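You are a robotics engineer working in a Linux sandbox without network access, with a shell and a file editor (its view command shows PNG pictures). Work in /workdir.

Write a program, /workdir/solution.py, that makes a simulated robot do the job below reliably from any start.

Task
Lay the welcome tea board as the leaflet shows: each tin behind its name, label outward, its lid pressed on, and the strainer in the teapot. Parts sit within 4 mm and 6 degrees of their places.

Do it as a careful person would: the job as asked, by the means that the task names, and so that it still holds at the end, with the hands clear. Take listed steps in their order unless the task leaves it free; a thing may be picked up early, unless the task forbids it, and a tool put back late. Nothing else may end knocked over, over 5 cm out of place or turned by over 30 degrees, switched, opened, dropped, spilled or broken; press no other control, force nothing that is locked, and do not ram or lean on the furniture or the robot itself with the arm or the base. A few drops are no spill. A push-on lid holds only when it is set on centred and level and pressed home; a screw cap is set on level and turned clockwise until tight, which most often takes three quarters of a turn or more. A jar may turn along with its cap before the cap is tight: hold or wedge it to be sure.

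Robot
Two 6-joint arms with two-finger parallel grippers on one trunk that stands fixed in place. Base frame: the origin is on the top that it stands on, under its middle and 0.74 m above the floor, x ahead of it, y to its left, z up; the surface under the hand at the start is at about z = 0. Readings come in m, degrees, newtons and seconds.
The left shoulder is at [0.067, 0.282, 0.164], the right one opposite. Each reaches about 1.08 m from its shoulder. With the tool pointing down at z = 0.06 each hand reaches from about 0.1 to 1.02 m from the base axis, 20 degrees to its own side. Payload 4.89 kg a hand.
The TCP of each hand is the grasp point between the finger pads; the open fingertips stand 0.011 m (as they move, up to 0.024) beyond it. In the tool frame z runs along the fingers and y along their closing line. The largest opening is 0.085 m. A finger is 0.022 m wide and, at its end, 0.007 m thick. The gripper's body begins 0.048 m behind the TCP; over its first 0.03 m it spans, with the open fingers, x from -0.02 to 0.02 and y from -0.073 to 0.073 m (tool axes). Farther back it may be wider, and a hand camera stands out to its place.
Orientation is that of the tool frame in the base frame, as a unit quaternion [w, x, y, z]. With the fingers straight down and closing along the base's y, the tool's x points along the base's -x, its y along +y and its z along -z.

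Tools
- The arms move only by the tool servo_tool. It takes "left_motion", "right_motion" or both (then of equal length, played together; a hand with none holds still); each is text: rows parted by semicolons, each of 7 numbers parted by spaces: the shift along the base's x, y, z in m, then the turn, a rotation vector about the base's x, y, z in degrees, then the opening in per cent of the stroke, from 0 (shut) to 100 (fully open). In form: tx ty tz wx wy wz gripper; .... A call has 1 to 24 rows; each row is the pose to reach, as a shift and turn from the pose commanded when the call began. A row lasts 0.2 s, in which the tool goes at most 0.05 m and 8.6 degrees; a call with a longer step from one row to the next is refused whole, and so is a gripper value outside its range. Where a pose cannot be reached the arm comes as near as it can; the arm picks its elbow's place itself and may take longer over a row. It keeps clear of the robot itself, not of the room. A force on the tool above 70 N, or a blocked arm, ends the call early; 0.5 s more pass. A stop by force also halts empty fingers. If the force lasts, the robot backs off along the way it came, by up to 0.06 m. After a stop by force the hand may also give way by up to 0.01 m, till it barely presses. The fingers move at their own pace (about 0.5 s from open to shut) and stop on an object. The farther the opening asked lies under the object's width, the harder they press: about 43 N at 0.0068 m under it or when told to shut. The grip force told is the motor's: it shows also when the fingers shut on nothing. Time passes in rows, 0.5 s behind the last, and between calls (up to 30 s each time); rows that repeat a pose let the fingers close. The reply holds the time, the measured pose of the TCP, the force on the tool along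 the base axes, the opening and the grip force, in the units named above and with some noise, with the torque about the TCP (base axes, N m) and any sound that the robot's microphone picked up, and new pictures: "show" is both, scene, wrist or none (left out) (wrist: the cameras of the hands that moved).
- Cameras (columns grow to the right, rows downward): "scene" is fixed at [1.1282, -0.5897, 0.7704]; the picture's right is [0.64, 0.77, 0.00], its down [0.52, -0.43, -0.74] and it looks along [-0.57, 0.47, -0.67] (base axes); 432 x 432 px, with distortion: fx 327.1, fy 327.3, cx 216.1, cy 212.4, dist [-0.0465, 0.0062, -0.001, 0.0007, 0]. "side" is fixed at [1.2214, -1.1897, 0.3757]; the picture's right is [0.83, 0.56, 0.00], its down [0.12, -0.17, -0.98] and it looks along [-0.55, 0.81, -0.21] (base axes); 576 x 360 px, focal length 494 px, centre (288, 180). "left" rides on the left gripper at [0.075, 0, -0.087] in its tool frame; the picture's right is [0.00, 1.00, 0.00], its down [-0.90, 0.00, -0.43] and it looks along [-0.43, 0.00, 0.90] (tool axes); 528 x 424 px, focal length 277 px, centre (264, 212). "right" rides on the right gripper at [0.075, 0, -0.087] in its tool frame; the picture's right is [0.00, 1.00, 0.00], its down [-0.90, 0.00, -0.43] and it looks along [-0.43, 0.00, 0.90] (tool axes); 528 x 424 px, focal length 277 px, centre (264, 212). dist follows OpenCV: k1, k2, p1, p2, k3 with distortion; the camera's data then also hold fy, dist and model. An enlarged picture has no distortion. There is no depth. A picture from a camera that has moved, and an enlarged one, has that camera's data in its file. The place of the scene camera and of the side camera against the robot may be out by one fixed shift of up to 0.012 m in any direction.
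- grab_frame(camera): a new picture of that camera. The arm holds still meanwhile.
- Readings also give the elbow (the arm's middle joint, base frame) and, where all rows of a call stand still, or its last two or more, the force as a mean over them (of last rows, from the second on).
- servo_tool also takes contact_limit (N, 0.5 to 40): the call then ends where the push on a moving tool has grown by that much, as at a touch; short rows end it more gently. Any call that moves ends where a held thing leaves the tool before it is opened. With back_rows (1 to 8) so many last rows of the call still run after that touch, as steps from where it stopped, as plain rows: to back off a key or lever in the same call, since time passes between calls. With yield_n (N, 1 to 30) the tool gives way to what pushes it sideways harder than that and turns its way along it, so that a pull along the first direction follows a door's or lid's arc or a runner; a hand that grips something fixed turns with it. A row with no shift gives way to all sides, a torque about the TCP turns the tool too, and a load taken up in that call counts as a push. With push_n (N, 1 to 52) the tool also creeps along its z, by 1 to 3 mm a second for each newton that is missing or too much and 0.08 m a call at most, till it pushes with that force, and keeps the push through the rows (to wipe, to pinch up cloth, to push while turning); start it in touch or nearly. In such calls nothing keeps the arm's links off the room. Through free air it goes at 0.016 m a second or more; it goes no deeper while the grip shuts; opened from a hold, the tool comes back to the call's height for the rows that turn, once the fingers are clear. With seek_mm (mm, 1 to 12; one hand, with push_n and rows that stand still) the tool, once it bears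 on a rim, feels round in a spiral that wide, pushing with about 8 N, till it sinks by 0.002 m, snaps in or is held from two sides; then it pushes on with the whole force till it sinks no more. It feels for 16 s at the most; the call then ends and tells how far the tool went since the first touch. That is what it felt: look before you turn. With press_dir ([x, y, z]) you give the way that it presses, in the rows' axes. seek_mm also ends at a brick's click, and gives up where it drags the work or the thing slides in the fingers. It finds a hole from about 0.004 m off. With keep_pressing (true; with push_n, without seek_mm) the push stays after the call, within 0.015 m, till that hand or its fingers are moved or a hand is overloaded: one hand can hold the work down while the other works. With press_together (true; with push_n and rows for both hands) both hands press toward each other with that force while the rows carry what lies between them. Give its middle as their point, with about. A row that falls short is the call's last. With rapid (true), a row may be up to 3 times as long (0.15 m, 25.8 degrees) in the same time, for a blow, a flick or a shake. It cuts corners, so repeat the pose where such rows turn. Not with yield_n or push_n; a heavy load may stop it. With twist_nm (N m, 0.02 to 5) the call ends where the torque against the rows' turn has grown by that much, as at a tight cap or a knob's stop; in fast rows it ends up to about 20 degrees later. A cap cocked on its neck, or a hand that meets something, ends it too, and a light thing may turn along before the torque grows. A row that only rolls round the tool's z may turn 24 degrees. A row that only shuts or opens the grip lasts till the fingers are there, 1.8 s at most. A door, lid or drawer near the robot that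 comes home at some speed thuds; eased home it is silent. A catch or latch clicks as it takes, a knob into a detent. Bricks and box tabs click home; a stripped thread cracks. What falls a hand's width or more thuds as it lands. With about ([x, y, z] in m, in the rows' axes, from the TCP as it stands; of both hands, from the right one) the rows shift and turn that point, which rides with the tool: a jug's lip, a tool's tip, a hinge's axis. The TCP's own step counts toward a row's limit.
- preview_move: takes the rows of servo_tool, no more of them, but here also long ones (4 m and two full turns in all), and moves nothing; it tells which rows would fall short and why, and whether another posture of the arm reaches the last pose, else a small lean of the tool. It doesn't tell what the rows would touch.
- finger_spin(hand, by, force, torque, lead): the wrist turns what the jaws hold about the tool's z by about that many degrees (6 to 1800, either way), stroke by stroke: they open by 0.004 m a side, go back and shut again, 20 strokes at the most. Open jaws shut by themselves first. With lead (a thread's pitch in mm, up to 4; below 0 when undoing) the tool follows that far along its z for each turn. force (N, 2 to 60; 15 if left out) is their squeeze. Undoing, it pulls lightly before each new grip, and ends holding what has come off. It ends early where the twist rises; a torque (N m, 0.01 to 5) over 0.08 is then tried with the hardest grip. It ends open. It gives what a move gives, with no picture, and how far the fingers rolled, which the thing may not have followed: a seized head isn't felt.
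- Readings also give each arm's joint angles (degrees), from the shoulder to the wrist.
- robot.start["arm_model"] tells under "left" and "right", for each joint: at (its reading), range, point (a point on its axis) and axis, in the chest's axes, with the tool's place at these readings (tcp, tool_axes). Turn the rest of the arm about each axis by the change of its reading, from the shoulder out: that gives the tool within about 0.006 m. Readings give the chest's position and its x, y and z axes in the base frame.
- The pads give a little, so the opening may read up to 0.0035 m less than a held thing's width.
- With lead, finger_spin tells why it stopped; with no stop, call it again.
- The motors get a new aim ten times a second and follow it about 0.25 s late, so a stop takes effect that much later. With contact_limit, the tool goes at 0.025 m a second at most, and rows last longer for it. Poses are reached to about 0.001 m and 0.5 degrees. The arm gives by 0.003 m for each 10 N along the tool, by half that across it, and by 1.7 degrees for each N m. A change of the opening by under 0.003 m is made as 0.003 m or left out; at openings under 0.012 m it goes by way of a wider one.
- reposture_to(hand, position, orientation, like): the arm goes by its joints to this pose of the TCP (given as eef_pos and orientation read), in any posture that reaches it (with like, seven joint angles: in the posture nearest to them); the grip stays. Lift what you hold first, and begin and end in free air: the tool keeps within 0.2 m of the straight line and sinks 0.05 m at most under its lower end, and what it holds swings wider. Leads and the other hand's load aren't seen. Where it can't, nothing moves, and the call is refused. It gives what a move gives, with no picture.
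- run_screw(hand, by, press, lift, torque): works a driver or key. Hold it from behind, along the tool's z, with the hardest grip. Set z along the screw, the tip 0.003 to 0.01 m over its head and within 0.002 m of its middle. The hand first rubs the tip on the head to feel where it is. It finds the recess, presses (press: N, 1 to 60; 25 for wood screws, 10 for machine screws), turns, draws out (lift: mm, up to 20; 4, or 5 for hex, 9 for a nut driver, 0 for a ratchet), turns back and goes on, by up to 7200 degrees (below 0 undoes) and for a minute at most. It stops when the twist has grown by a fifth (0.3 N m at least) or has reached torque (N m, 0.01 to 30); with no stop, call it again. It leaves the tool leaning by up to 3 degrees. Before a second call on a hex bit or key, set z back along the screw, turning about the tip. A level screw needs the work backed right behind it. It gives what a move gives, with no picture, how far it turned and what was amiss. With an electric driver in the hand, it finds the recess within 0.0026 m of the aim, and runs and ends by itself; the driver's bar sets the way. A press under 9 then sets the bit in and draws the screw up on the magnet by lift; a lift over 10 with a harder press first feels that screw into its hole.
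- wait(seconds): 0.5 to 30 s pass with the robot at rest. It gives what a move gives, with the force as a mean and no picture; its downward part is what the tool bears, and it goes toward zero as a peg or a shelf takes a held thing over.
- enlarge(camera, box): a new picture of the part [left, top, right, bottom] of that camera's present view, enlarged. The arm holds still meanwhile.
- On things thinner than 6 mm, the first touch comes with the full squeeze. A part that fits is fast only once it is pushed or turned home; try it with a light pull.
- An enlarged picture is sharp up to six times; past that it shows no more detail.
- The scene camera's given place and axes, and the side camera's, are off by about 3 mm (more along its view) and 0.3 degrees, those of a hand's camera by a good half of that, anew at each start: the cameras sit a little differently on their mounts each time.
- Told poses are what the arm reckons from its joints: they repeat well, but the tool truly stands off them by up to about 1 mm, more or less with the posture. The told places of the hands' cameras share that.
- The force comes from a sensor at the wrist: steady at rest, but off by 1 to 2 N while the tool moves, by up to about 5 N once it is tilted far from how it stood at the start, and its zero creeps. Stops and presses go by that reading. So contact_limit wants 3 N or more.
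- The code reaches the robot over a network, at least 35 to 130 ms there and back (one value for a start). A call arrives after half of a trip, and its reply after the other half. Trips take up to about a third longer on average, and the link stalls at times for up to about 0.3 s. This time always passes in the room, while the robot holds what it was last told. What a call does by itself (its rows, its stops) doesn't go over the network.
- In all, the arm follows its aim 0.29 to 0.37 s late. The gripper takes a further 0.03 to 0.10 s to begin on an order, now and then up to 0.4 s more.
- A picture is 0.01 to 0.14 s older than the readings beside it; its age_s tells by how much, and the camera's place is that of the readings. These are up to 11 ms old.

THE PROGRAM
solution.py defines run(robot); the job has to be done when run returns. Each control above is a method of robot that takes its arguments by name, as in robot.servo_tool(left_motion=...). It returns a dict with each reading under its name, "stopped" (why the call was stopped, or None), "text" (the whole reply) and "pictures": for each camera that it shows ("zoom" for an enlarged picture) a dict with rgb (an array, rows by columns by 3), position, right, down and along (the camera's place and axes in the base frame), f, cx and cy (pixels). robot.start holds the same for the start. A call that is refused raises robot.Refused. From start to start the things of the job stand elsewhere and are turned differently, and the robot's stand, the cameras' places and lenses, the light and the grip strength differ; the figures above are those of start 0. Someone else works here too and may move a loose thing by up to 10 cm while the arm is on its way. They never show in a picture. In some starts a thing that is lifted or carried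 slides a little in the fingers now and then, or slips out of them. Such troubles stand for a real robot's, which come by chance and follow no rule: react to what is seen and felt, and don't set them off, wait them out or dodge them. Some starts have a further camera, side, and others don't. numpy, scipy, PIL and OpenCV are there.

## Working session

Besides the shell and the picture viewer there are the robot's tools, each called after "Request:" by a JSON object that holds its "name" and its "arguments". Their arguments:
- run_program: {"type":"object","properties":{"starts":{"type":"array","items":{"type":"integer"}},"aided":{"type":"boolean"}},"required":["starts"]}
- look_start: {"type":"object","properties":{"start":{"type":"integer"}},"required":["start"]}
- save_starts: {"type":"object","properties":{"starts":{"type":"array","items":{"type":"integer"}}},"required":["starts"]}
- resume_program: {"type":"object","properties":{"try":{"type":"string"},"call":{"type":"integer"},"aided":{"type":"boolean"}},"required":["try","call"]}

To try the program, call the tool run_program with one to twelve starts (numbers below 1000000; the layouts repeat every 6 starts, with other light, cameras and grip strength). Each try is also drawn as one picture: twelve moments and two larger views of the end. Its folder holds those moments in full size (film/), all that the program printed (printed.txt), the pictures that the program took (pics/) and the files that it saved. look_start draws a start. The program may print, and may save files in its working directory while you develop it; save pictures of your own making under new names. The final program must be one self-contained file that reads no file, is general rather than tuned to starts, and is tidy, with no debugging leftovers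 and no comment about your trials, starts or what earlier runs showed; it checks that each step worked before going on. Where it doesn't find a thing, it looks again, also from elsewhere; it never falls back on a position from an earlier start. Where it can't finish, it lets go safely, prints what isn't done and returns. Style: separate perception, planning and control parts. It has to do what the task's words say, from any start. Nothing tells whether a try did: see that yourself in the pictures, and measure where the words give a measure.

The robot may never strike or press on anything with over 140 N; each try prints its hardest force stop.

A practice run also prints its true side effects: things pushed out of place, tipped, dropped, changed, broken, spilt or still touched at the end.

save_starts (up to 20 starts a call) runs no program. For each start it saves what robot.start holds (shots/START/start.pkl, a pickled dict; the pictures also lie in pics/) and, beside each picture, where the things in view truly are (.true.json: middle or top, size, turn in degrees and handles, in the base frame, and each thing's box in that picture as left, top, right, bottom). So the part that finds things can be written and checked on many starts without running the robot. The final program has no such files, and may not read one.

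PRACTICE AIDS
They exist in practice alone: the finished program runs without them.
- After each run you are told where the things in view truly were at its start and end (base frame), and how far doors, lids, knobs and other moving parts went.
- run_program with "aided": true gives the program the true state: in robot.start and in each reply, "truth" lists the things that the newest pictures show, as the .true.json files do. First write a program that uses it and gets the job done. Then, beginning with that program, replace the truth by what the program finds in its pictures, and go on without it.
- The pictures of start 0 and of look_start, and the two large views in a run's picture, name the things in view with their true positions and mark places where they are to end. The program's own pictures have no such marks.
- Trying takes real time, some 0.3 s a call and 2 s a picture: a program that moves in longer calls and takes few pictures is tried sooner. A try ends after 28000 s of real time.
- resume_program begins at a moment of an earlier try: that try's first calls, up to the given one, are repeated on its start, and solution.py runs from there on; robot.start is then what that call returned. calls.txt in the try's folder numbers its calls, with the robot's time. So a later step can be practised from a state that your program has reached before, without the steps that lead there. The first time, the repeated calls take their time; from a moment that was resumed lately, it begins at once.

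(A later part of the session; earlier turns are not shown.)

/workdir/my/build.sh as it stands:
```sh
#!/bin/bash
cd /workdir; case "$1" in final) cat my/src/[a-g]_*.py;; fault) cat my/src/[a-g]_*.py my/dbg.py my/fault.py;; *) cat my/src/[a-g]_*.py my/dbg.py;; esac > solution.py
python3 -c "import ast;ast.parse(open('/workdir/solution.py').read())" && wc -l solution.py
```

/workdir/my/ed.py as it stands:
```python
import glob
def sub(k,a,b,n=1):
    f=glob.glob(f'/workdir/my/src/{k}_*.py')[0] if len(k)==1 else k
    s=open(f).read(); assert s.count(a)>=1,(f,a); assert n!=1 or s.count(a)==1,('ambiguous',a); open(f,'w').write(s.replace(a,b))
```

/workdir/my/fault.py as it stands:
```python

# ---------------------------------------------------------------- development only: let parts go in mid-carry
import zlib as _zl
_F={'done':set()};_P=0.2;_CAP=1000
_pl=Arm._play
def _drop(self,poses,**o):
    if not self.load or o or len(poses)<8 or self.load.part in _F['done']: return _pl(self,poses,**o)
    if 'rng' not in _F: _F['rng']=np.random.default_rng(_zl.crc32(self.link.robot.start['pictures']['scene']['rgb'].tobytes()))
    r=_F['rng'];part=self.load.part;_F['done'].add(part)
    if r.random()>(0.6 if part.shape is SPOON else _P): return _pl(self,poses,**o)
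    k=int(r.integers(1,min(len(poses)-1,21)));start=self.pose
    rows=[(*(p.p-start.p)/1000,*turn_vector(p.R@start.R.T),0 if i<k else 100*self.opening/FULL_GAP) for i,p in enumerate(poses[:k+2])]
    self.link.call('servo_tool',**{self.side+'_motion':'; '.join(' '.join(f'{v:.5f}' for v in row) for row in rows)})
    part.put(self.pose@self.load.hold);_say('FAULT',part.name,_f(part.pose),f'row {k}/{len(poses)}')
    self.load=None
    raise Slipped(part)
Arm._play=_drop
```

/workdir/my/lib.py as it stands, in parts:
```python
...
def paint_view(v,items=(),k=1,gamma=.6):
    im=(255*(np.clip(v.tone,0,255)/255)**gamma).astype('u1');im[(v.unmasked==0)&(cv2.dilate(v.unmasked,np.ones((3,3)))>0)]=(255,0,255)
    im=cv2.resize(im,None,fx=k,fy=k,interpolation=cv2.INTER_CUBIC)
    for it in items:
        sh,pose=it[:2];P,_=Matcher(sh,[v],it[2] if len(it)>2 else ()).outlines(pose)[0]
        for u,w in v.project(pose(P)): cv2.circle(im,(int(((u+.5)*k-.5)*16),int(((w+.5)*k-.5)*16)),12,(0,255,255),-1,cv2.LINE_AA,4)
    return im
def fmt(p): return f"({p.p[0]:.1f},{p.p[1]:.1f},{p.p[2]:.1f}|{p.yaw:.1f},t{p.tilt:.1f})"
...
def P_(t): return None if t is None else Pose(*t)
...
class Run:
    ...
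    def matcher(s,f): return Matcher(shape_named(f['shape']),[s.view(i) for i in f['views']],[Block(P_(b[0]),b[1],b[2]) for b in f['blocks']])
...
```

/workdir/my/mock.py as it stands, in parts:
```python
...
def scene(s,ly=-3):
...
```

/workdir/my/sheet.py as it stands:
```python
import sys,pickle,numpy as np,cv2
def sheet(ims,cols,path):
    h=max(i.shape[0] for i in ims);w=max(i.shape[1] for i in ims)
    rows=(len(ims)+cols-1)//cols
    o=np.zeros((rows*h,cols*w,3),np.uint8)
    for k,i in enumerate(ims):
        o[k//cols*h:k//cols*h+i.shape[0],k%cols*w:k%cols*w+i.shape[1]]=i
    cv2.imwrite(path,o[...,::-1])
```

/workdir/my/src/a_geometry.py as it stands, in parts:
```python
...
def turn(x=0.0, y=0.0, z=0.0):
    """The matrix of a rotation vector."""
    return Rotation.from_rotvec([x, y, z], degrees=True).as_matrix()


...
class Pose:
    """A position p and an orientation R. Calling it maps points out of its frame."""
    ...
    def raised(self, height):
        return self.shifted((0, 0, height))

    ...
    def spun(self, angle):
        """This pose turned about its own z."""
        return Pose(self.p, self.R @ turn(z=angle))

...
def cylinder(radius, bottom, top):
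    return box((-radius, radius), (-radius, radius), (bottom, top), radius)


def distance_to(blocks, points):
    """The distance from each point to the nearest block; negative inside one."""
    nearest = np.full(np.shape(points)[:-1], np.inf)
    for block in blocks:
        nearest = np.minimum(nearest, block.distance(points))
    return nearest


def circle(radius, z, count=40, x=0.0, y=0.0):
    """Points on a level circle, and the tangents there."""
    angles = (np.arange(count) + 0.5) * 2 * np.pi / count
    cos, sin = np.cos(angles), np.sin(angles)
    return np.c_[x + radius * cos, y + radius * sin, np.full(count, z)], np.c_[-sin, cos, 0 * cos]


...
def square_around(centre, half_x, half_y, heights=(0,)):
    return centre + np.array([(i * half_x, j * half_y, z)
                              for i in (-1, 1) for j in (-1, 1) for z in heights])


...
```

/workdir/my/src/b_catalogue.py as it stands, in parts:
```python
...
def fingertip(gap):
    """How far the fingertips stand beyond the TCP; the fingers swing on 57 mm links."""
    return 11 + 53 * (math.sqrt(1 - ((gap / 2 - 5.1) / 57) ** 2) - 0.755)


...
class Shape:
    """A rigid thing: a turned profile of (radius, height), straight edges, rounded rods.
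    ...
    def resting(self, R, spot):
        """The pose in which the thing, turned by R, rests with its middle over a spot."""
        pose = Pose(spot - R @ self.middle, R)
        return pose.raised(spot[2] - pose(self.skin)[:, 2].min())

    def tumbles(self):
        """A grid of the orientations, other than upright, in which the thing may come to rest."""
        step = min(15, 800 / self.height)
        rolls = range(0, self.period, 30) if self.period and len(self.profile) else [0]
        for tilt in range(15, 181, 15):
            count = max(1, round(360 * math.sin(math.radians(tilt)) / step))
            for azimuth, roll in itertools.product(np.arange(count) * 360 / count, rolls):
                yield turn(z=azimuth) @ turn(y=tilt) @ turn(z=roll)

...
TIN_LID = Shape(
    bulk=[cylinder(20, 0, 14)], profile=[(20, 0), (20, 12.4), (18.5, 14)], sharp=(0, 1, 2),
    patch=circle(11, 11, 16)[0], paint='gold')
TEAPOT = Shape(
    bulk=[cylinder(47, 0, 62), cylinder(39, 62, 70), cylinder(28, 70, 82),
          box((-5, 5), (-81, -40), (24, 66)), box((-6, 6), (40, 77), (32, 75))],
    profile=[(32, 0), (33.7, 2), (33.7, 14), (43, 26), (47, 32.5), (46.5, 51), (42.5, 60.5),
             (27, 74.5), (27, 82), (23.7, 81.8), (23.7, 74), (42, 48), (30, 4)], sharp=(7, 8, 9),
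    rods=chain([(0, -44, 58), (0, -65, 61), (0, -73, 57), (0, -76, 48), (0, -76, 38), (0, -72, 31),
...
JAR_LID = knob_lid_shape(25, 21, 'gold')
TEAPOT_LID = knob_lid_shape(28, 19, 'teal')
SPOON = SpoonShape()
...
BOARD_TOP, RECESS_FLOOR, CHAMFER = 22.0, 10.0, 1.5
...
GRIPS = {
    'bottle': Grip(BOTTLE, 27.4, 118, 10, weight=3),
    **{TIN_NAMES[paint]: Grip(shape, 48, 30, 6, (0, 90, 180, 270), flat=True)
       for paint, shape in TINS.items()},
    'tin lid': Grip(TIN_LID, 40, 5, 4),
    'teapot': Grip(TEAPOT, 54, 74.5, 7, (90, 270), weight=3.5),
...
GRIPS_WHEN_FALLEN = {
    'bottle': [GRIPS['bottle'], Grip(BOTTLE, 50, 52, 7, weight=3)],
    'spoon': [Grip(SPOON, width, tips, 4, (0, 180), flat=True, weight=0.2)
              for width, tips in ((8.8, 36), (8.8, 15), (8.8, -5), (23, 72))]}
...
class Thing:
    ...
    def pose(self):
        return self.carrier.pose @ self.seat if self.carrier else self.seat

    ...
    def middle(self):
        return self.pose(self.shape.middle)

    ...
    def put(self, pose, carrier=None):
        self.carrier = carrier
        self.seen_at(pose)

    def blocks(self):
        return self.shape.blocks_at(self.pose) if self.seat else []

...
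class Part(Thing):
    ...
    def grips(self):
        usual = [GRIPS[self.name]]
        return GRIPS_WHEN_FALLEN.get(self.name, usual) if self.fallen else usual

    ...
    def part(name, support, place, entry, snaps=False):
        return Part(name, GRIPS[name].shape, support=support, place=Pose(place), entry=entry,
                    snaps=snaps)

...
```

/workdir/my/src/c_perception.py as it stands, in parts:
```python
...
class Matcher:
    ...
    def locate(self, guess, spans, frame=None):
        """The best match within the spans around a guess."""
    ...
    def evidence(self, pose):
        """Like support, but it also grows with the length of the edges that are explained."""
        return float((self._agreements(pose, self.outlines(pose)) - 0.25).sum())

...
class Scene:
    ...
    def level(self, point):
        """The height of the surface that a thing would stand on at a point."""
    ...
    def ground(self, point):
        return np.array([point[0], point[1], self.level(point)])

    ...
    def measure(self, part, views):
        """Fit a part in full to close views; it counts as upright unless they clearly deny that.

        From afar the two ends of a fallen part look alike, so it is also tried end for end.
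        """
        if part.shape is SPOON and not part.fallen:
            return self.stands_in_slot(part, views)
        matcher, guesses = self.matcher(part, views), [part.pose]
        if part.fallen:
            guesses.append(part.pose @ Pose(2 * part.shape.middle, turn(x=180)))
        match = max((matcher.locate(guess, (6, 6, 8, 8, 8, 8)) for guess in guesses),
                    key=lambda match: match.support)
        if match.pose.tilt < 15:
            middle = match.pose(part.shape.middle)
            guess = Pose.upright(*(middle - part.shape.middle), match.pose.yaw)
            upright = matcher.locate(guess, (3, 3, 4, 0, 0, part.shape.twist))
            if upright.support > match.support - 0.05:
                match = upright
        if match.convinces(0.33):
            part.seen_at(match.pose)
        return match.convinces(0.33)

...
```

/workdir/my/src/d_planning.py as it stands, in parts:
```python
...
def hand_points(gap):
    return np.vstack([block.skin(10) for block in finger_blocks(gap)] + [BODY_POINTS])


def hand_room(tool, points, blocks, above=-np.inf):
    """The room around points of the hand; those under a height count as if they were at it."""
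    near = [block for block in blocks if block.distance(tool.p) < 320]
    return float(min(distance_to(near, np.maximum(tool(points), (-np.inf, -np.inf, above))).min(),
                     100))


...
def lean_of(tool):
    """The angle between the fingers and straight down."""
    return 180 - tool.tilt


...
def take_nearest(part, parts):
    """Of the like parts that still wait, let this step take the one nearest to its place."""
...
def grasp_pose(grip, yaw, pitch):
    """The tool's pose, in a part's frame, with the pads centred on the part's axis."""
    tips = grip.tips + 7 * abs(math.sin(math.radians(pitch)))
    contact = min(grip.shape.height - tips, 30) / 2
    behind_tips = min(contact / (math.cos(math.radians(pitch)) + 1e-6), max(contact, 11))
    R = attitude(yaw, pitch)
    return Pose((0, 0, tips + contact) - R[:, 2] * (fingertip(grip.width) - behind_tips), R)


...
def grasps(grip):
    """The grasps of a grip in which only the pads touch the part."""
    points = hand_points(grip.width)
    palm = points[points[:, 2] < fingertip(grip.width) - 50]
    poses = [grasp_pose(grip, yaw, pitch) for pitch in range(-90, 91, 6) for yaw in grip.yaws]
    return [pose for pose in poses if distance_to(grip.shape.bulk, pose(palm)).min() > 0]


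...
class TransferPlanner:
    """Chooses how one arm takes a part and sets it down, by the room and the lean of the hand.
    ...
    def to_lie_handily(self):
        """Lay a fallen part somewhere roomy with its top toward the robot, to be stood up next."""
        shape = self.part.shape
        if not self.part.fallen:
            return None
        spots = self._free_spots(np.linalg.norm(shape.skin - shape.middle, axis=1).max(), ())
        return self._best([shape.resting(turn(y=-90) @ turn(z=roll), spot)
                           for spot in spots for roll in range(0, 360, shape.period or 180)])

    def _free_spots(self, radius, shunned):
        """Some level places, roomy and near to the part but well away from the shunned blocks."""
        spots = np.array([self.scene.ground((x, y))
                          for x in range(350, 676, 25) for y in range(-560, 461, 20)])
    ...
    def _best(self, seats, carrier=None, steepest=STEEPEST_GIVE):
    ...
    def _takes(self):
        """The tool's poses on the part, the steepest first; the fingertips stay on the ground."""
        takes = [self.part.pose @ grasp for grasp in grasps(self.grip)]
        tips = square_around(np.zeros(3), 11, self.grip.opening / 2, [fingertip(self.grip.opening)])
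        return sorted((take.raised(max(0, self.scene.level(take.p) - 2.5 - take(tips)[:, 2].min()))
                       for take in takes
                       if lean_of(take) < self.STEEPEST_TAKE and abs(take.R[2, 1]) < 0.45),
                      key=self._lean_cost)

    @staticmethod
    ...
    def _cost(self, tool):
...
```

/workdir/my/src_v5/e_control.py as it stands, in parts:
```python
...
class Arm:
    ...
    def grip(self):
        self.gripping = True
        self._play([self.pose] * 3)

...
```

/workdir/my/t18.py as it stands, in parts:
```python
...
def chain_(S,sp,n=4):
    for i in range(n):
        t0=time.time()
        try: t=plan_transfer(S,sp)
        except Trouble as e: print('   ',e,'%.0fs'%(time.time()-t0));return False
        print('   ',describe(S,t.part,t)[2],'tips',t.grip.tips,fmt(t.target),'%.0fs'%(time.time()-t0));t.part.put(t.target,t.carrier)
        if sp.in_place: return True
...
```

View /workdir/my/z.png

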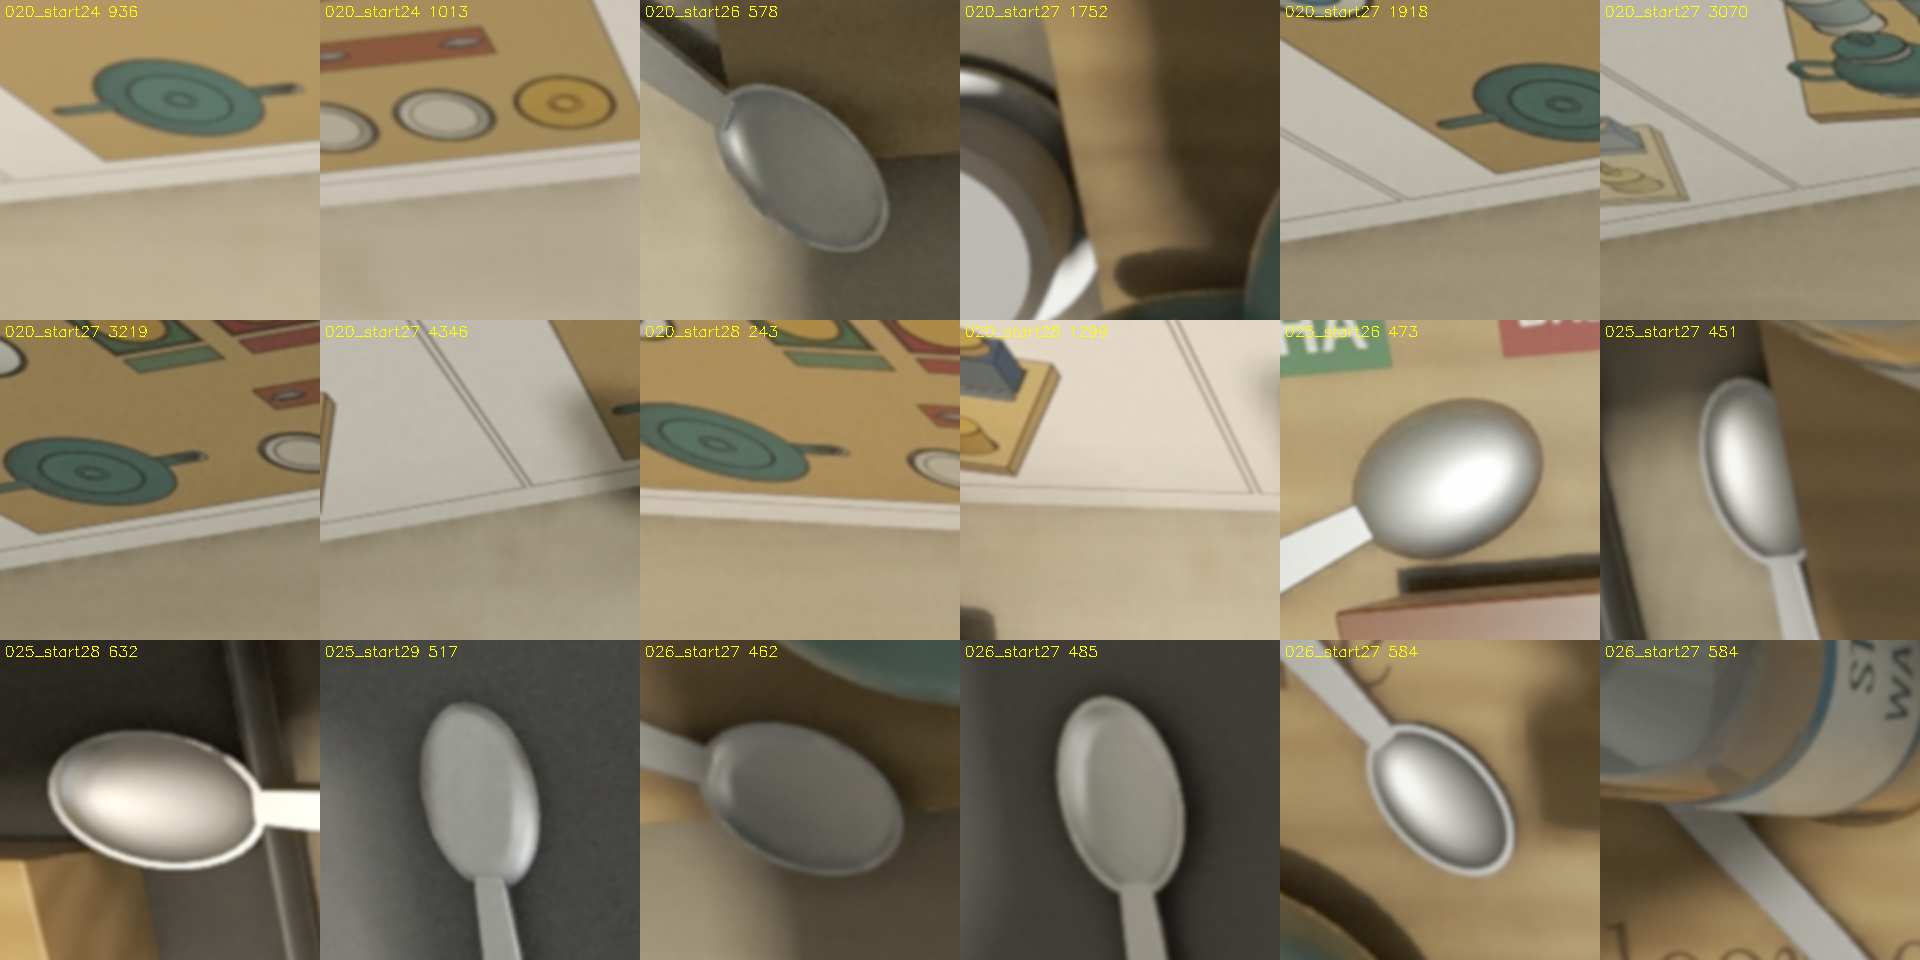

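```bash
cd /workdir/my; cp -r src src_v6; cat > t20.py <<'E'
from lib import *
r=Run('026_start25');f=[f for f in r.D['fits'] if f['call']==231][0];M=r.matcher(f);p=P_(f['pose'])
def lid(ri,d): return Shape(bulk=[cylinder(20,0,14)],profile=[(ri,d),(ri,0),(20,0),(20,12.4),(18.5,14)],sharp=(0,1,2,3,4),patch=circle(11,11,16)[0],paint='gold')
flip=lambda p:p@Pose((0,0,14),turn(x=180))
for ri in (16.5,17,17.5):
  for d in (8,9,10,11,12):
    M.shape=lid(ri,d);m=M.locate(flip(p),(3,3,3,4,4,4));print(ri,d,fmt(m.pose),round(m.support,3),round(M.evidence(m.pose)))
m=M.locate(p,(3,3,3,4,4,4));print('upright',fmt(m.pose),round(m.support,3),round(M.evidence(m.pose)))
r=Run('026_start28');f=[f for f in r.D['fits'] if f['call']==310][0];M=r.matcher(f);p=P_(f['pose'])
t=time.time();e=[(round(M.evidence(p.spun(a))),a) for a in range(0,360,6)];print(sorted(e)[::-1][:8],time.time()-t)
m=M.locate(p.spun(max(e)[1]),(3,3,3,4,4,4));print(fmt(m.pose),m.support)
E
python3 t20.py
```

```text
16.5 8 (499.0,192.3,25.8|-61.8,t157.6) 0.54 97
16.5 9 (499.0,192.3,25.8|-61.9,t157.5) 0.557 103
16.5 10 (499.0,192.4,26.1|-61.7,t158.8) 0.532 93
16.5 11 (499.0,192.3,25.8|-61.9,t157.6) 0.513 87
16.5 12 (499.0,192.3,25.9|-62.0,t157.6) 0.513 87
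17 8 (499.0,192.2,26.0|-61.8,t157.7) 0.539 98
17 9 (499.0,192.2,25.9|-61.7,t157.6) 0.573 109
17 10 (499.0,192.3,26.0|-61.8,t158.3) 0.587 113
17 11 (499.0,192.3,26.0|-61.6,t157.7) 0.552 102
17 12 (499.0,192.3,25.9|-61.9,t157.6) 0.549 100
17.5 8 (499.0,192.3,26.1|-61.9,t158.6) 0.603 121
17.5 9 (499.0,192.3,26.1|-62.0,t158.6) 0.596 118
17.5 10 (499.1,192.3,26.0|-61.8,t158.5) 0.613 123
17.5 11 (499.0,192.3,26.2|-61.7,t158.9) 0.639 132
17.5 12 (499.1,192.3,26.0|-61.9,t158.6) 0.614 124
upright (498.4,187.8,14.5|118.1,t21.8) 0.576 93
[(226, 96), (191, 354), (189, 0), (185, 90), (185, 12), (184, 84), (183, 276), (182, 108)] 1.3257710933685303
(540.6,-309.8,14.8|-3.5,t15.0) 0.5724409586875179
```

```bash
cd /workdir/my; cat > t20.py <<'E'
from lib import *
r=Run('026_start25');f=[f for f in r.D['fits'] if f['call']==231][0];M=r.matcher(f);p=P_(f['pose'])
def lid(ri,d): return Shape(bulk=[cylinder(20,0,14)],profile=[(ri,d),(ri,0),(20,0),(20,12.4),(18.5,14)],sharp=(0,1,2,3,4),patch=circle(11,11,16)[0],paint='gold')
flip=lambda p:p@Pose((0,0,14),turn(x=180))
for ri in (17.3,17.6,17.9):
  for d in (10.5,11,11.5):
    M.shape=lid(ri,d);m=M.locate(flip(p),(3,3,3,4,4,4));print(ri,d,round(m.support,3),round(M.evidence(m.pose)),end=' | ')
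print()
L=lid(17.5,11)
for d in sorted(glob.glob('/workdir/runs/02[0-6]_start*')):
    if not os.path.exists(d+'/dbg.pkl'): continue
    r=Run(d);done=set();n=0
    for f in r.D['fits']:
        if f['shape']=='TIN_LID' and len(f['views'])==3 and f['support']>.33 and f['call'] not in done and n<3:
            done.add(f['call']);n+=1;M=r.matcher(f);M.shape=L;p=P_(f['pose'])
            a,b=(M.locate(q,(6,6,8,8,8,8)) for q in (p,flip(p)))
            print(d[-11:],f['call'],fmt(a.pose),'%.2f %.2f | %.2f'%(f['support'],a.support,b.support),round(M.evidence(a.pose)),round(M.evidence(b.pose)))
E
python3 t20.py
```

```text
17.3 10.5 0.612 122 | 17.3 11 0.612 121 | 17.3 11.5 0.598 116 | 17.6 10.5 0.648 135 | 17.6 11 0.653 136 | 17.6 11.5 0.65 136 | 17.9 10.5 0.678 146 | 17.9 11 0.683 147 | 17.9 11.5 0.675 144 | 
020_start24 439 (540.8,157.9,-0.2|0.3,t0.1) 0.72 0.73 | 0.39 139 47
020_start27 161 (565.1,11.2,22.3|178.8,t171.5) 0.62 0.60 | 0.00 47 19
020_start27 169 (565.3,11.8,24.5|-118.9,t179.5) 0.82 0.79 | 0.62 119 81
020_start27 176 (564.4,12.9,22.2|-97.8,t148.0) 0.36 0.41 | 0.47 23 37
020_start28 485 (623.3,251.2,6.1|-3.2,t0.1) 0.73 0.71 | 0.37 132 41
020_start28 534 (493.9,264.4,8.9|1.0,t1.4) 0.41 0.41 | 0.64 29 91
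020_start28 555 (493.6,264.8,7.9|-5.9,t0.7) 0.55 0.54 | 0.69 78 142
023_start40 214 (591.6,371.5,5.8|-0.5,t0.3) 0.74 0.74 | 0.37 141 43
024_start56 190 (569.7,220.1,6.1|0.1,t0.1) 0.62 0.62 | 0.34 108 30
025_start24 360 (596.0,294.4,5.5|1.9,t0.6) 0.63 0.65 | 0.33 117 28
025_start26 193 (630.9,283.4,5.3|0.1,t0.5) 0.71 0.71 | 0.36 133 40
025_start29 269 (441.3,112.6,21.4|-0.3,t0.5) 0.60 0.60 | 0.34 85 24
026_start25 231 (498.4,187.7,14.4|118.3,t22.0) 0.58 0.58 | 0.63 93 130
026_start25 294 (499.0,187.4,14.8|82.6,t22.3) 0.58 0.57 | 0.59 89 116
026_start25 357 (498.7,188.1,14.4|81.2,t21.2) 0.59 0.59 | 0.60 96 118
026_start29 291 (591.2,165.2,22.1|110.6,t140.3) 0.55 0.34 | 0.57 32 89
```

```bash
cd /workdir/my; cat > t20.py <<'E'
from lib import *
def lid(ri,d): return Shape(bulk=[cylinder(20,0,14)],profile=[(ri,d),(ri,0),(20,0),(20,12.4),(18.5,14)],sharp=(0,1,2,3,4),patch=circle(11,11,16)[0],paint='gold')
flip=lambda p:p@Pose((0,0,14),turn(x=180))
for run,c in (('026_start25',231),('020_start28',555)):
  r=Run(run);f=[f for f in r.D['fits'] if f['call']==c][0];M=r.matcher(f);p=P_(f['pose'])
  for ri in (17,17.3,17.6,17.9,18.2,18.5):
    M.shape=lid(ri,11);m=M.locate(flip(p),(3,3,3,4,4,4));print(ri,round(m.support,3),round(M.evidence(m.pose)),end=' | ')
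  print()
  M.shape=lid(17.6,11);m=M.locate(flip(p),(3,3,3,4,4,4))
  ims=[paint_view(v,[(M.shape,m.pose)],2)[224:624,328:728] for v in M.views]
  all_=globals().setdefault('all_',[]);all_+=ims
sheet(all_,3,'z.png')
E
python3 t20.py
```

```text
17 0.552 102 | 17.3 0.612 121 | 17.6 0.653 136 | 17.9 0.683 147 | 18.2 0.638 132 | 18.5 0.538 99 | 
17 0.64 123 | 17.3 0.68 137 | 17.6 0.692 140 | 17.9 0.703 146 | 18.2 0.574 104 | 18.5 0.456 67 | 
```

View /workdir/my/z.png

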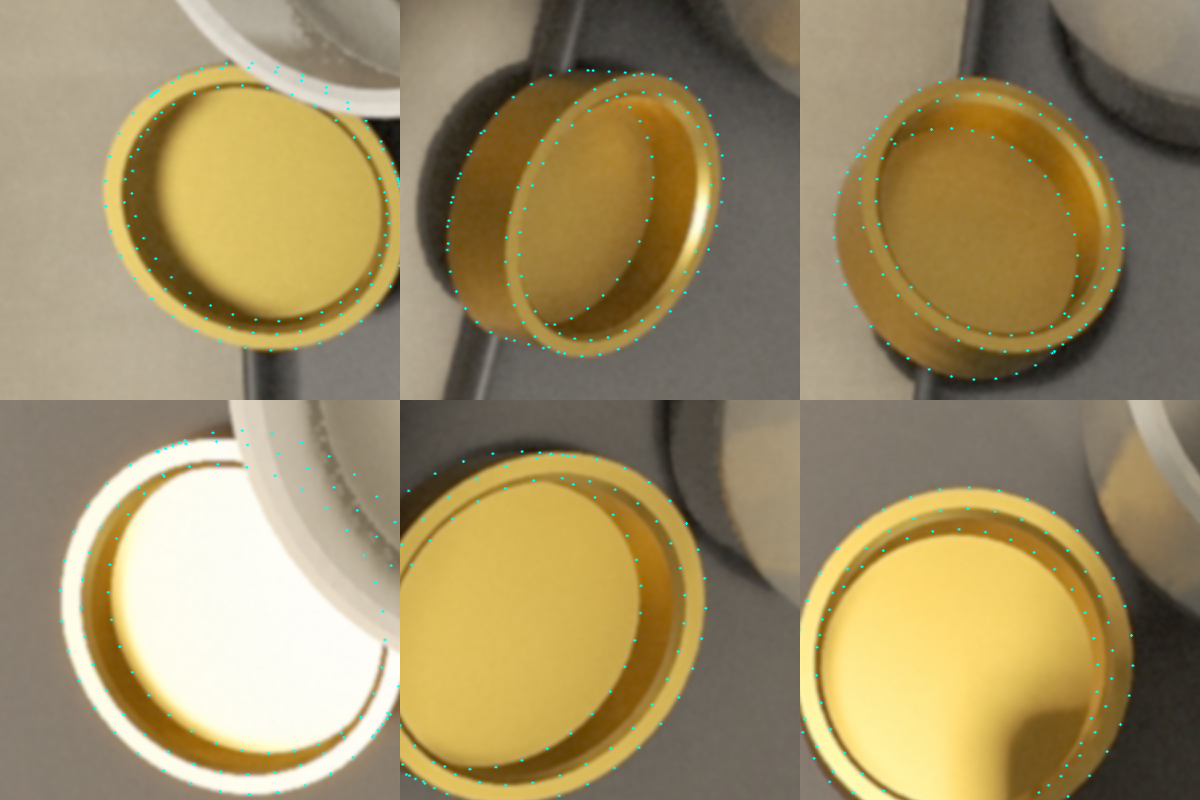

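```bash
cd /workdir/my; cat > t21.py <<'E'
from ed import sub
sub('b','''        """A grid of the orientations, other than upright, in which the thing may come to rest."""
''','''        """A grid of the orientations, other than upright, in which the thing may come to rest.

        A spoon is taken to lie with its hollow up.
        """
''')
sub('b','yield turn(z=azimuth) @ turn(y=tilt) @ turn(z=roll)','yield turn(z=azimuth) @ turn(y=-tilt) @ turn(z=roll)')
sub('b','''    bulk=[cylinder(20, 0, 14)], profile=[(20, 0), (20, 12.4), (18.5, 14)], sharp=(0, 1, 2),
    patch=circle(11, 11, 16)[0], paint='gold')''','''    bulk=[cylinder(20, 0, 14)], profile=[(17.8, 11), (17.8, 0), (20, 0), (20, 12.4), (18.5, 14)],
    sharp=range(5), patch=circle(11, 11, 16)[0], paint='gold')''')
sub('c','''        From afar the two ends of a fallen part look alike, so it is also tried end for end.
        """''','''        What looks alike from afar is told apart here: the two ends of a fallen part, the two
        sides of a tin's lid, and the ways that the teapot's spout may point.
        """''')
sub('c','''        if part.fallen:
            guesses.append(part.pose @ Pose(2 * part.shape.middle, turn(x=180)))
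        match = max((matcher.locate(guess, (6, 6, 8, 8, 8, 8)) for guess in guesses),
                    key=lambda match: match.support)
''','''        if part.fallen or part.shape is TIN_LID:
            guesses.append(part.pose @ Pose(2 * part.shape.middle, turn(x=180)))
        match = max((matcher.locate(guess, (6, 6, 8, 8, 8, 8)) for guess in guesses),
                    key=lambda match: matcher.evidence(match.pose))
        if part.shape is TEAPOT:
            turned = max(map(match.pose.spun, range(0, 360, 6)), key=matcher.evidence)
            match = matcher.locate(turned, (3, 3, 3, 4, 4, 4))
''')
sub('d','behind_tips = min(contact / (math.cos(math.radians(pitch)) + 1e-6), max(contact, 11))','behind_tips = min(contact / (abs(math.cos(math.radians(pitch))) + 1e-6), max(contact, 11))')
sub('d','''    points = hand_points(grip.width)
    palm = points[points[:, 2] < fingertip(grip.width) - 50]
    poses = [grasp_pose(grip, yaw, pitch) for pitch in range(-90, 91, 6) for yaw in grip.yaws]
    return [pose for pose in poses if distance_to(grip.shape.bulk, pose(palm)).min() > 0]
''','''    shut = hand_points(grip.width)
    points = np.vstack([shut[shut[:, 2] < fingertip(grip.width) - 50], hand_points(grip.opening)])
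    poses = [grasp_pose(grip, yaw, pitch) for pitch in range(-180, 180, 6) for yaw in grip.yaws]
    return [pose for pose in poses if distance_to(grip.shape.bulk, pose(points)).min() > 0]
''')
E
python3 t21.py; cat > t20.py <<'E'
from lib import *
allg=[(n,g) for n,g in GRIPS.items()]+[(n+'*',g) for n,gs in GRIPS_WHEN_FALLEN.items() for g in gs]
for n,g in allg:
    t=time.time();new=grasps(g);t=time.time()-t
    shut=hand_points(g.width);palm=shut[shut[:,2]<fingertip(g.width)-50]
    old=[p for p in range(-90,91,6) if distance_to(g.shape.bulk,grasp_pose(g,g.yaws[0],p)(palm)).min()>0]
    pts=np.vstack([palm,hand_points(g.opening)])
    nw=[p for p in range(-180,180,6) if distance_to(g.shape.bulk,grasp_pose(g,g.yaws[0],p)(pts)).min()>0]
    print(n,g.tips,len(new),'%.1fs'%t,'lost',sorted(set(old)-set(nw)),'gained',len(set(nw)-set(old)),(min(nw),max(nw)) if nw else None)
E
python3 t20.py; cat t18.py; cat mock.py | head -40
```

```text
bottle 118 1056 0.2s lost [] gained 13 (-126, 132)
sencha tin 30 164 0.0s lost [] gained 10 (-120, 120)
breakfast tin 30 164 0.0s lost [] gained 10 (-120, 120)
jasmine tin 30 164 0.0s lost [] gained 10 (-120, 120)
tin lid 5 1440 0.1s lost [] gained 29 (-180, 174)
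teapot 74.5 62 0.0s lost [] gained 0 (-90, 90)
strainer 38 1440 0.2s lost [] gained 29 (-180, 174)
cup 35 1440 0.1s lost [] gained 29 (-180, 174)
sugar jar 26 1440 0.1s lost [] gained 29 (-180, 174)
jar lid 15.5 888 0.2s lost [] gained 6 (-108, 108)
teapot lid 15.5 888 0.2s lost [] gained 6 (-108, 108)
spoon 62 120 0.0s lost [] gained 29 (-180, 174)
bottle* 118 1056 0.0s lost [] gained 13 (-126, 132)
bottle* 52 816 0.2s lost [] gained 14 (-132, 132)
spoon* 36 82 0.0s lost [-42, -36, -30, -6, 6, 30, 36, 42] gained 25 (-180, 174)
spoon* 15 102 0.0s lost [] gained 29 (-180, 174)
spoon* -5 104 0.0s lost [] gained 29 (-180, 174)
spoon* 72 118 0.0s lost [] gained 28 (-174, 174)
from t16 import *
def chain_(S,sp,n=4):
    for i in range(n):
        t0=time.time()
        try: t=plan_transfer(S,sp)
        except Trouble as e: print('   ',e,'%.0fs'%(time.time()-t0));return False
        print('   ',describe(S,t.part,t)[2],'tips',t.grip.tips,fmt(t.target),'%.0fs'%(time.time()-t0));t.part.put(t.target,t.carrier)
        if sp.in_place: return True
if __name__=='__main__':
  for s in (26,27,28,29):
    r,f,S,sp=case(s);print(s,fmt(sp.pose));chain_(S,sp)
"""plan check on the true layouts"""
from lib import *
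import kin
LF=[(294,-79,4.4),(279,-121,0.4),(295,-112,3.7),(285,31,8.4),(278,31,-2.2),(294,-92,4.5)]
NAMES={'small water bottle':'bottle','sencha tea tin':'sencha tin','breakfast tea tin':'breakfast tin','jasmine tea tin':'jasmine tin','tea cup':'cup','tea strainer':'strainer','sugar jar lid':'jar lid','sugar spoon':'spoon'}
def scene(s,ly=-3):
    S=Scene();T=kin.things(s);x,y,a=LF[s];S.leaflet.put(Pose.upright(x,y,0,a)@Pose((0,ly-y,0)))
    def P(t): return Pose.upright(t['centre'][0]*1e3,t['centre'][1]*1e3,t['foot_top_z'][0]*1e3,t['yaw']-90)
    by=collections.defaultdict(list)
    for t in T: by[NAMES.get(t['name'],t['name'])].append(P(t))
    S.board.put(by['bamboo tea board'][0]);S.parts=leaflet_steps(S.board,('green','red','blue'))
    l=by['tin lid'][0];l=Pose.upright(*l.p,by['sencha tin'][0].yaw);by['tin lid']=[l@Pose((0,74*i,0)) for i in range(3)]
    S.trays['left'].put((l@Pose((-117,74,0))).at_height(0));S.trays['right'].put((by['teapot'][0]@Pose((-21,-1,0))).at_height(0))
    S.holder.put(Pose.upright(*((by['spoon'][0].p+by['spoon'][1].p)/2-(0,0,2)),by['spoon'][0].yaw))
    for p in S.parts: p.put(by[p.name].pop(0),S.holder if p.name=='spoon' else None);p.label_seen=True
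    return S
def describe(S,p,t):
    g,e=t.tool_for(t.origin),t.tool_for(t.target);B=S.blocks(p)+WALLS;pts=hand_points(t.grip.opening)
    h=passing_height(g,e,np.vstack([pts,t.hold(p.shape.skin)]),S.blocks(p),max(22,t.grip.overlap))
    path=[g,g.at_height(max(h,190))]+poses_along([g.at_height(h),e.at_height(h)],30,10)+[e.at_height(max(h,190)),e]
    ar=[arm_room(t.side,q,S.fixed()) for q in path];hr=hand_room(g,pts,B,S.level(p.middle)+8),hand_room(e,pts,B,8)
    return min(ar),hr,f'{p.name:14}{t.side:6}{"" if t.carrier else "FREE"} yaw {g.yaw:5.0f}>{e.yaw:5.0f} lean {lean_of(g):3.0f}>{lean_of(e):3.0f} hand {hr[0]:3.0f} {hr[1]:3.0f} arm {ar[0]:3.0f} {ar[-1]:3.0f} min {min(ar):3.0f} h {h:.0f}'
if __name__=='__main__':
  for s in range(6):
    S=scene(s);print('--',s);T=time.time()
    for p in S.parts:
        take_nearest(p,S.parts);t0=time.time();t=plan_transfer(S,p);dt=time.time()-t0;a,hr,txt=describe(S,p,t)
        if a<15 or min(hr)<4 or 'lean   0>  0' not in txt or dt>2 or not t.carrier or s==0: print(txt,f'{dt:.1f}s')
        p.put(t.target,t.carrier)
    print('total',round(time.time()-T,1))
```

```bash
cd /workdir/my; cat > t21.py <<'E'
from ed import sub
sub('d','''        """The tool's poses on the part, the steepest first; the fingertips stay on the ground."""
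        takes = [self.part.pose @ grasp for grasp in grasps(self.grip)]
        tips = square_around(np.zeros(3), 11, self.grip.opening / 2, [fingertip(self.grip.opening)])
        return sorted((take.raised(max(0, self.scene.level(take.p) - 2.5 - take(tips)[:, 2].min()))
                       for take in takes
                       if lean_of(take) < self.STEEPEST_TAKE and abs(take.R[2, 1]) < 0.45),
                      key=self._lean_cost)
''','''        """The tool's poses on the part, the steepest first.

        The fingertips stay on the ground or, for a thick part that lies beside it, over the board.
        """
        part, opening, takes = self.part, self.grip.opening, []
        tips = square_around(np.zeros(3), 11, opening / 2, [fingertip(opening)])
        for take in (part.pose @ grasp for grasp in grasps(self.grip)):
            if lean_of(take) < self.STEEPEST_TAKE and abs(take.R[2, 1]) < 0.45:
                floors, lowest = [self.scene.level(take.p) - 2.5], take(tips)[:, 2].min()
                if part.fallen and lowest < BOARD_TOP < part.middle[2]:
                    floors.append(BOARD_TOP + 2)
                takes += [take.raised(max(0, floor - lowest)) for floor in floors]
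        return sorted(takes, key=self._lean_cost)
''')
sub('d','''        """Lay a fallen part somewhere roomy with its top toward the robot, to be stood up next."""
        shape = self.part.shape
        if not self.part.fallen:
            return None
        spots = self._free_spots(np.linalg.norm(shape.skin - shape.middle, axis=1).max(), ())
        return self._best([shape.resting(turn(y=-90) @ turn(z=roll), spot)
''','''        """Lay a fallen part somewhere roomy with its top toward the robot, to be stood up next.

        A lid with a knob cannot lie so; it is leant instead, and settles on its base by itself.
        """
        shape = self.part.shape
        if not self.part.fallen:
            return None
        tilt = 42 if shape in (JAR_LID, TEAPOT_LID) else 90
        spots = self._free_spots(np.linalg.norm(shape.skin - shape.middle, axis=1).max(), ())
        return self._best([shape.resting(turn(y=-tilt) @ turn(z=roll), spot)
''')
E
python3 t21.py; cat > t22.py <<'E'
from t18 import *
import io,contextlib
def prep(s,k):
    S=scene(s)
    for p in S.parts[:k]: take_nearest(p,S.parts);p.put(p.goal,p.support);p.snapped=True
    p=S.parts[k];take_nearest(p,S.parts);return S,p
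if __name__=='__main__':
  S,p=prep(5,2);p.put(Pose((530,152,30.6),turn(z=-176.6)@turn(y=89.1)));p.label_seen=False
  print('tin');chain_(S,p,1)
  for name,k,tilt in (('tin lid',6,180),('tin lid',6,158),('jar lid',13,130),('cup',11,180),('tin',3,180)):
    S,p=prep(1,k);p.put(p.shape.resting(turn(z=30)@turn(y=tilt),np.array([500,190 if k==6 else 175,6.])))
    print(name,tilt,distance_to(S.blocks(p),p.pose(p.shape.skin)).min());chain_(S,p)
E
python3 t22.py
```

```text
tin
    cup           left  FREE yaw   -58>  -60 lean   6>  6 hand  11  33 arm  51  22 min  22 h 129 tips 35 (675.0,100.0,0.0|-0.0,t0.0) 2s
tin lid 180 -2.384000839758123
    cup           left  FREE yaw    46>   45 lean   0>  0 hand  24  13 arm  51  86 min  48 h 99 tips 35 (350.0,160.0,0.0|-0.0,t0.0) 8s
    tin lid       left  FREE yaw    15>    0 lean  24> 67 hand   6   9 arm  47  19 min  19 h 70 tips 5 (582.0,240.0,26.0|-0.0,t90.0) 6s
    tin lid       left  FREE yaw    -0>   30 lean  36> 54 hand  17   9 arm  25  26 min  23 h 83 tips 5 (500.0,220.0,6.0|-150.0,t0.0) 3s
    tin lid       left   yaw    61>   61 lean   0>  0 hand   9   6 arm  38  87 min  38 h 128 tips 5 (342.4,11.6,70.0|1.0,t0.0) 0s
tin lid 158 -2.763444184609472
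    cup           left  FREE yaw    46>   45 lean   0>  0 hand  15  13 arm  51  86 min  48 h 99 tips 35 (350.0,160.0,0.0|-0.0,t0.0) 8s
    tin lid       left  FREE yaw  -164>    0 lean  21> 50 hand   8  26 arm  25  22 min  14 h 71 tips 5 (582.0,240.0,26.0|180.0,t90.0) 5s
    tin lid       left  FREE yaw    -0>   30 lean  36> 54 hand  17   9 arm  25  26 min  23 h 83 tips 5 (500.0,220.0,6.0|-150.0,t0.0) 2s
    tin lid       left   yaw    61>   61 lean   0>  0 hand   9   6 arm  38  87 min  38 h 128 tips 5 (342.4,11.6,70.0|1.0,t0.0) 0s
jar lid 130 -3.1166078950223373
    jar lid       left  FREE yaw    20> -135 lean  66> 66 hand  19  21 arm  16  15 min   6 h 95 tips 15.5 (650.0,60.0,0.0|-150.0,t0.0) 7s
    jar lid       left   yaw     1>    1 lean  18> 18 hand  22   8 arm  19  74 min  19 h 118 tips 15.5 (499.2,84.3,49.0|1.0,t0.0) 1s
cup 180 -2.616536435579615
    cup           left  FREE yaw    30>   -0 lean  30> 60 hand  10  19 arm  58  19 min  19 h 86 tips 35 (426.0,260.0,33.5|-0.0,t90.0) 10s
    cup           left  FREE yaw    -0>  -90 lean  18> 72 hand  17  22 arm  43  38 min  25 h 96 tips 35 (425.0,280.0,6.0|90.0,t0.0) 1s
    cup           left   yaw   -44>  -44 lean   0>  0 hand  42  10 arm  47  54 min  47 h 101 tips 35 (500.4,16.3,10.0|1.0,t0.0) 0s
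tin 180 -3.4189564664490377
    cup           left  FREE yaw   -44>  -45 lean   0>  0 hand  17  16 arm  51  86 min  48 h 99 tips 35 (350.0,160.0,0.0|-0.0,t0.0) 1s
    there is no room to move the breakfast tin 1s
```

```bash
cd /workdir/my; cat > t20.py <<'E'
from t22 import *
S,p=prep(5,2);p.put(Pose((530,152,30.6),turn(z=-176.6)@turn(y=89.1)))
print(fmt(S.board.pose),distance_to(S.blocks(p),p.pose(p.shape.skin)).min());chain_(S,p,6)
P=TransferPlanner(S,p,'left',p.grips[0],-3)
for t in P._takes()[:16]: print(fmt(t),round(hand_room(t,P.points,P.blocks,S.level(t.p)+8),1),round(P._cost(t)))
E
python3 t20.py
```

```text
(486.0,-80.0,0.0|2.0,t0.0) -1.8838214131789641
    cup           left  FREE yaw   -58>  -60 lean   6>  6 hand  11  33 arm  51  22 min  22 h 129 tips 35 (675.0,100.0,0.0|-0.0,t0.0) 2s
    sencha tin    left  FREE yaw     3>   -0 lean  35> 54 hand   2  35 arm  42  28 min  28 h 118 tips 30 (575.0,240.0,6.0|180.0,t0.0) 1s
    sencha tin    left   yaw    90>  -88 lean   0>  0 hand  20  20 arm  37  82 min  37 h 144 tips 30 (405.4,-62.8,10.0|2.0,t0.0) 0s
(405.4,-62.8,61.0|2.0,t180.0) -3.0 231
(405.4,-62.8,61.0|-88.0,t180.0) 20.3 0
(405.4,-62.8,61.0|92.0,t180.0) -7.3 338
(406.0,-62.8,61.7|2.0,t174.0) -2.3 95
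(404.7,-62.8,61.7|2.0,t174.0) -2.3 95
(405.4,-63.4,61.7|-88.0,t174.0) 20.0 2
(405.3,-62.2,61.7|-88.0,t174.0) 20.0 2
(405.3,-62.2,61.7|92.0,t174.0) -0.3 48
(405.4,-63.4,61.7|92.0,t174.0) -6.3 315
(406.6,-62.8,62.3|2.0,t168.0) -1.5 77
(404.1,-62.8,62.3|2.0,t168.0) -1.5 77
(405.4,-64.0,62.3|-88.0,t168.0) 13.3 3
(405.3,-61.6,62.3|-88.0,t168.0) 19.8 3
(405.3,-61.6,62.3|92.0,t168.0) 9.4 4
(405.4,-64.0,62.3|92.0,t168.0) -7.0 332
(407.2,-62.7,62.9|2.0,t162.0) -0.3 51
```

```bash
cd /workdir/my; python3 - <<'E'
s=open('fault.py').read()
s=s.replace("_P=0.2;_CAP=1000","_P={'tin lid':1,'teapot':.5,'sencha tin':.3,'breakfast tin':.3,'jasmine tin':.3,'jar lid':.3,'teapot lid':.3,'spoon':.2,'bottle':.15};_CAP=1200")
s=s.replace("(0.6 if part.shape is SPOON else _P)","_P.get(part.name,0.05)")
s=s.replace("k=int(r.integers(1,","k=int(r.integers(4,")
open('fault.py','w').write(s)
E
./build.sh fault; python3 mock.py > mock_new.txt; grep -E "^--|total" mock_new.txt | tr '\n' ' '; cat log.sh ev.sh
```

```text
2343 solution.py
-- 0 total 9.6 -- 1 total 7.3 -- 2 total 8.9 -- 3 total 6.9 -- 4 total 9.6 -- 5 total 15.1 #!/bin/bash
# summary of notable events
for d in "$@"; do for f in /workdir/runs/$d*/dbg.txt; do echo "== $(basename $(dirname $f)) snaps $(grep -c 'heard: snap' $f) aims $(grep -c take_aim $f)"; grep -E "RAISE|TIGHT|  \* |Error|END|search|examine|read_label|lose|FREE|FAULT|short (-[3-9]|[2-9]|[1-9][0-9])" $f | grep -v "heard: snap$" | cut -c1-170; done; done
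#!/bin/bash
# ev.sh RUN [from] [to]: story of faults; repeated lines are folded
f=$(ls -d /workdir/runs/$1*|tail -1)/dbg.txt
awk -v a=${2:-0} -v b=${3:-99999} '$1>=a && $1<=b' $f | grep -E "FAULT|RAISE|  \* |FREE|plan .*t[1-9][0-9]|plan .*lean [0-9]+>[3-9][0-9]|lose|Error|END" | grep -v "heard: snap$\|slipped" | awk '{k=$0; sub(/^[0-9]+ /,"",k); gsub(/[-0-9.]+/,"",k); if (n[k]++<2 || $2=="FAULT") print}' | cut -c1-150
```

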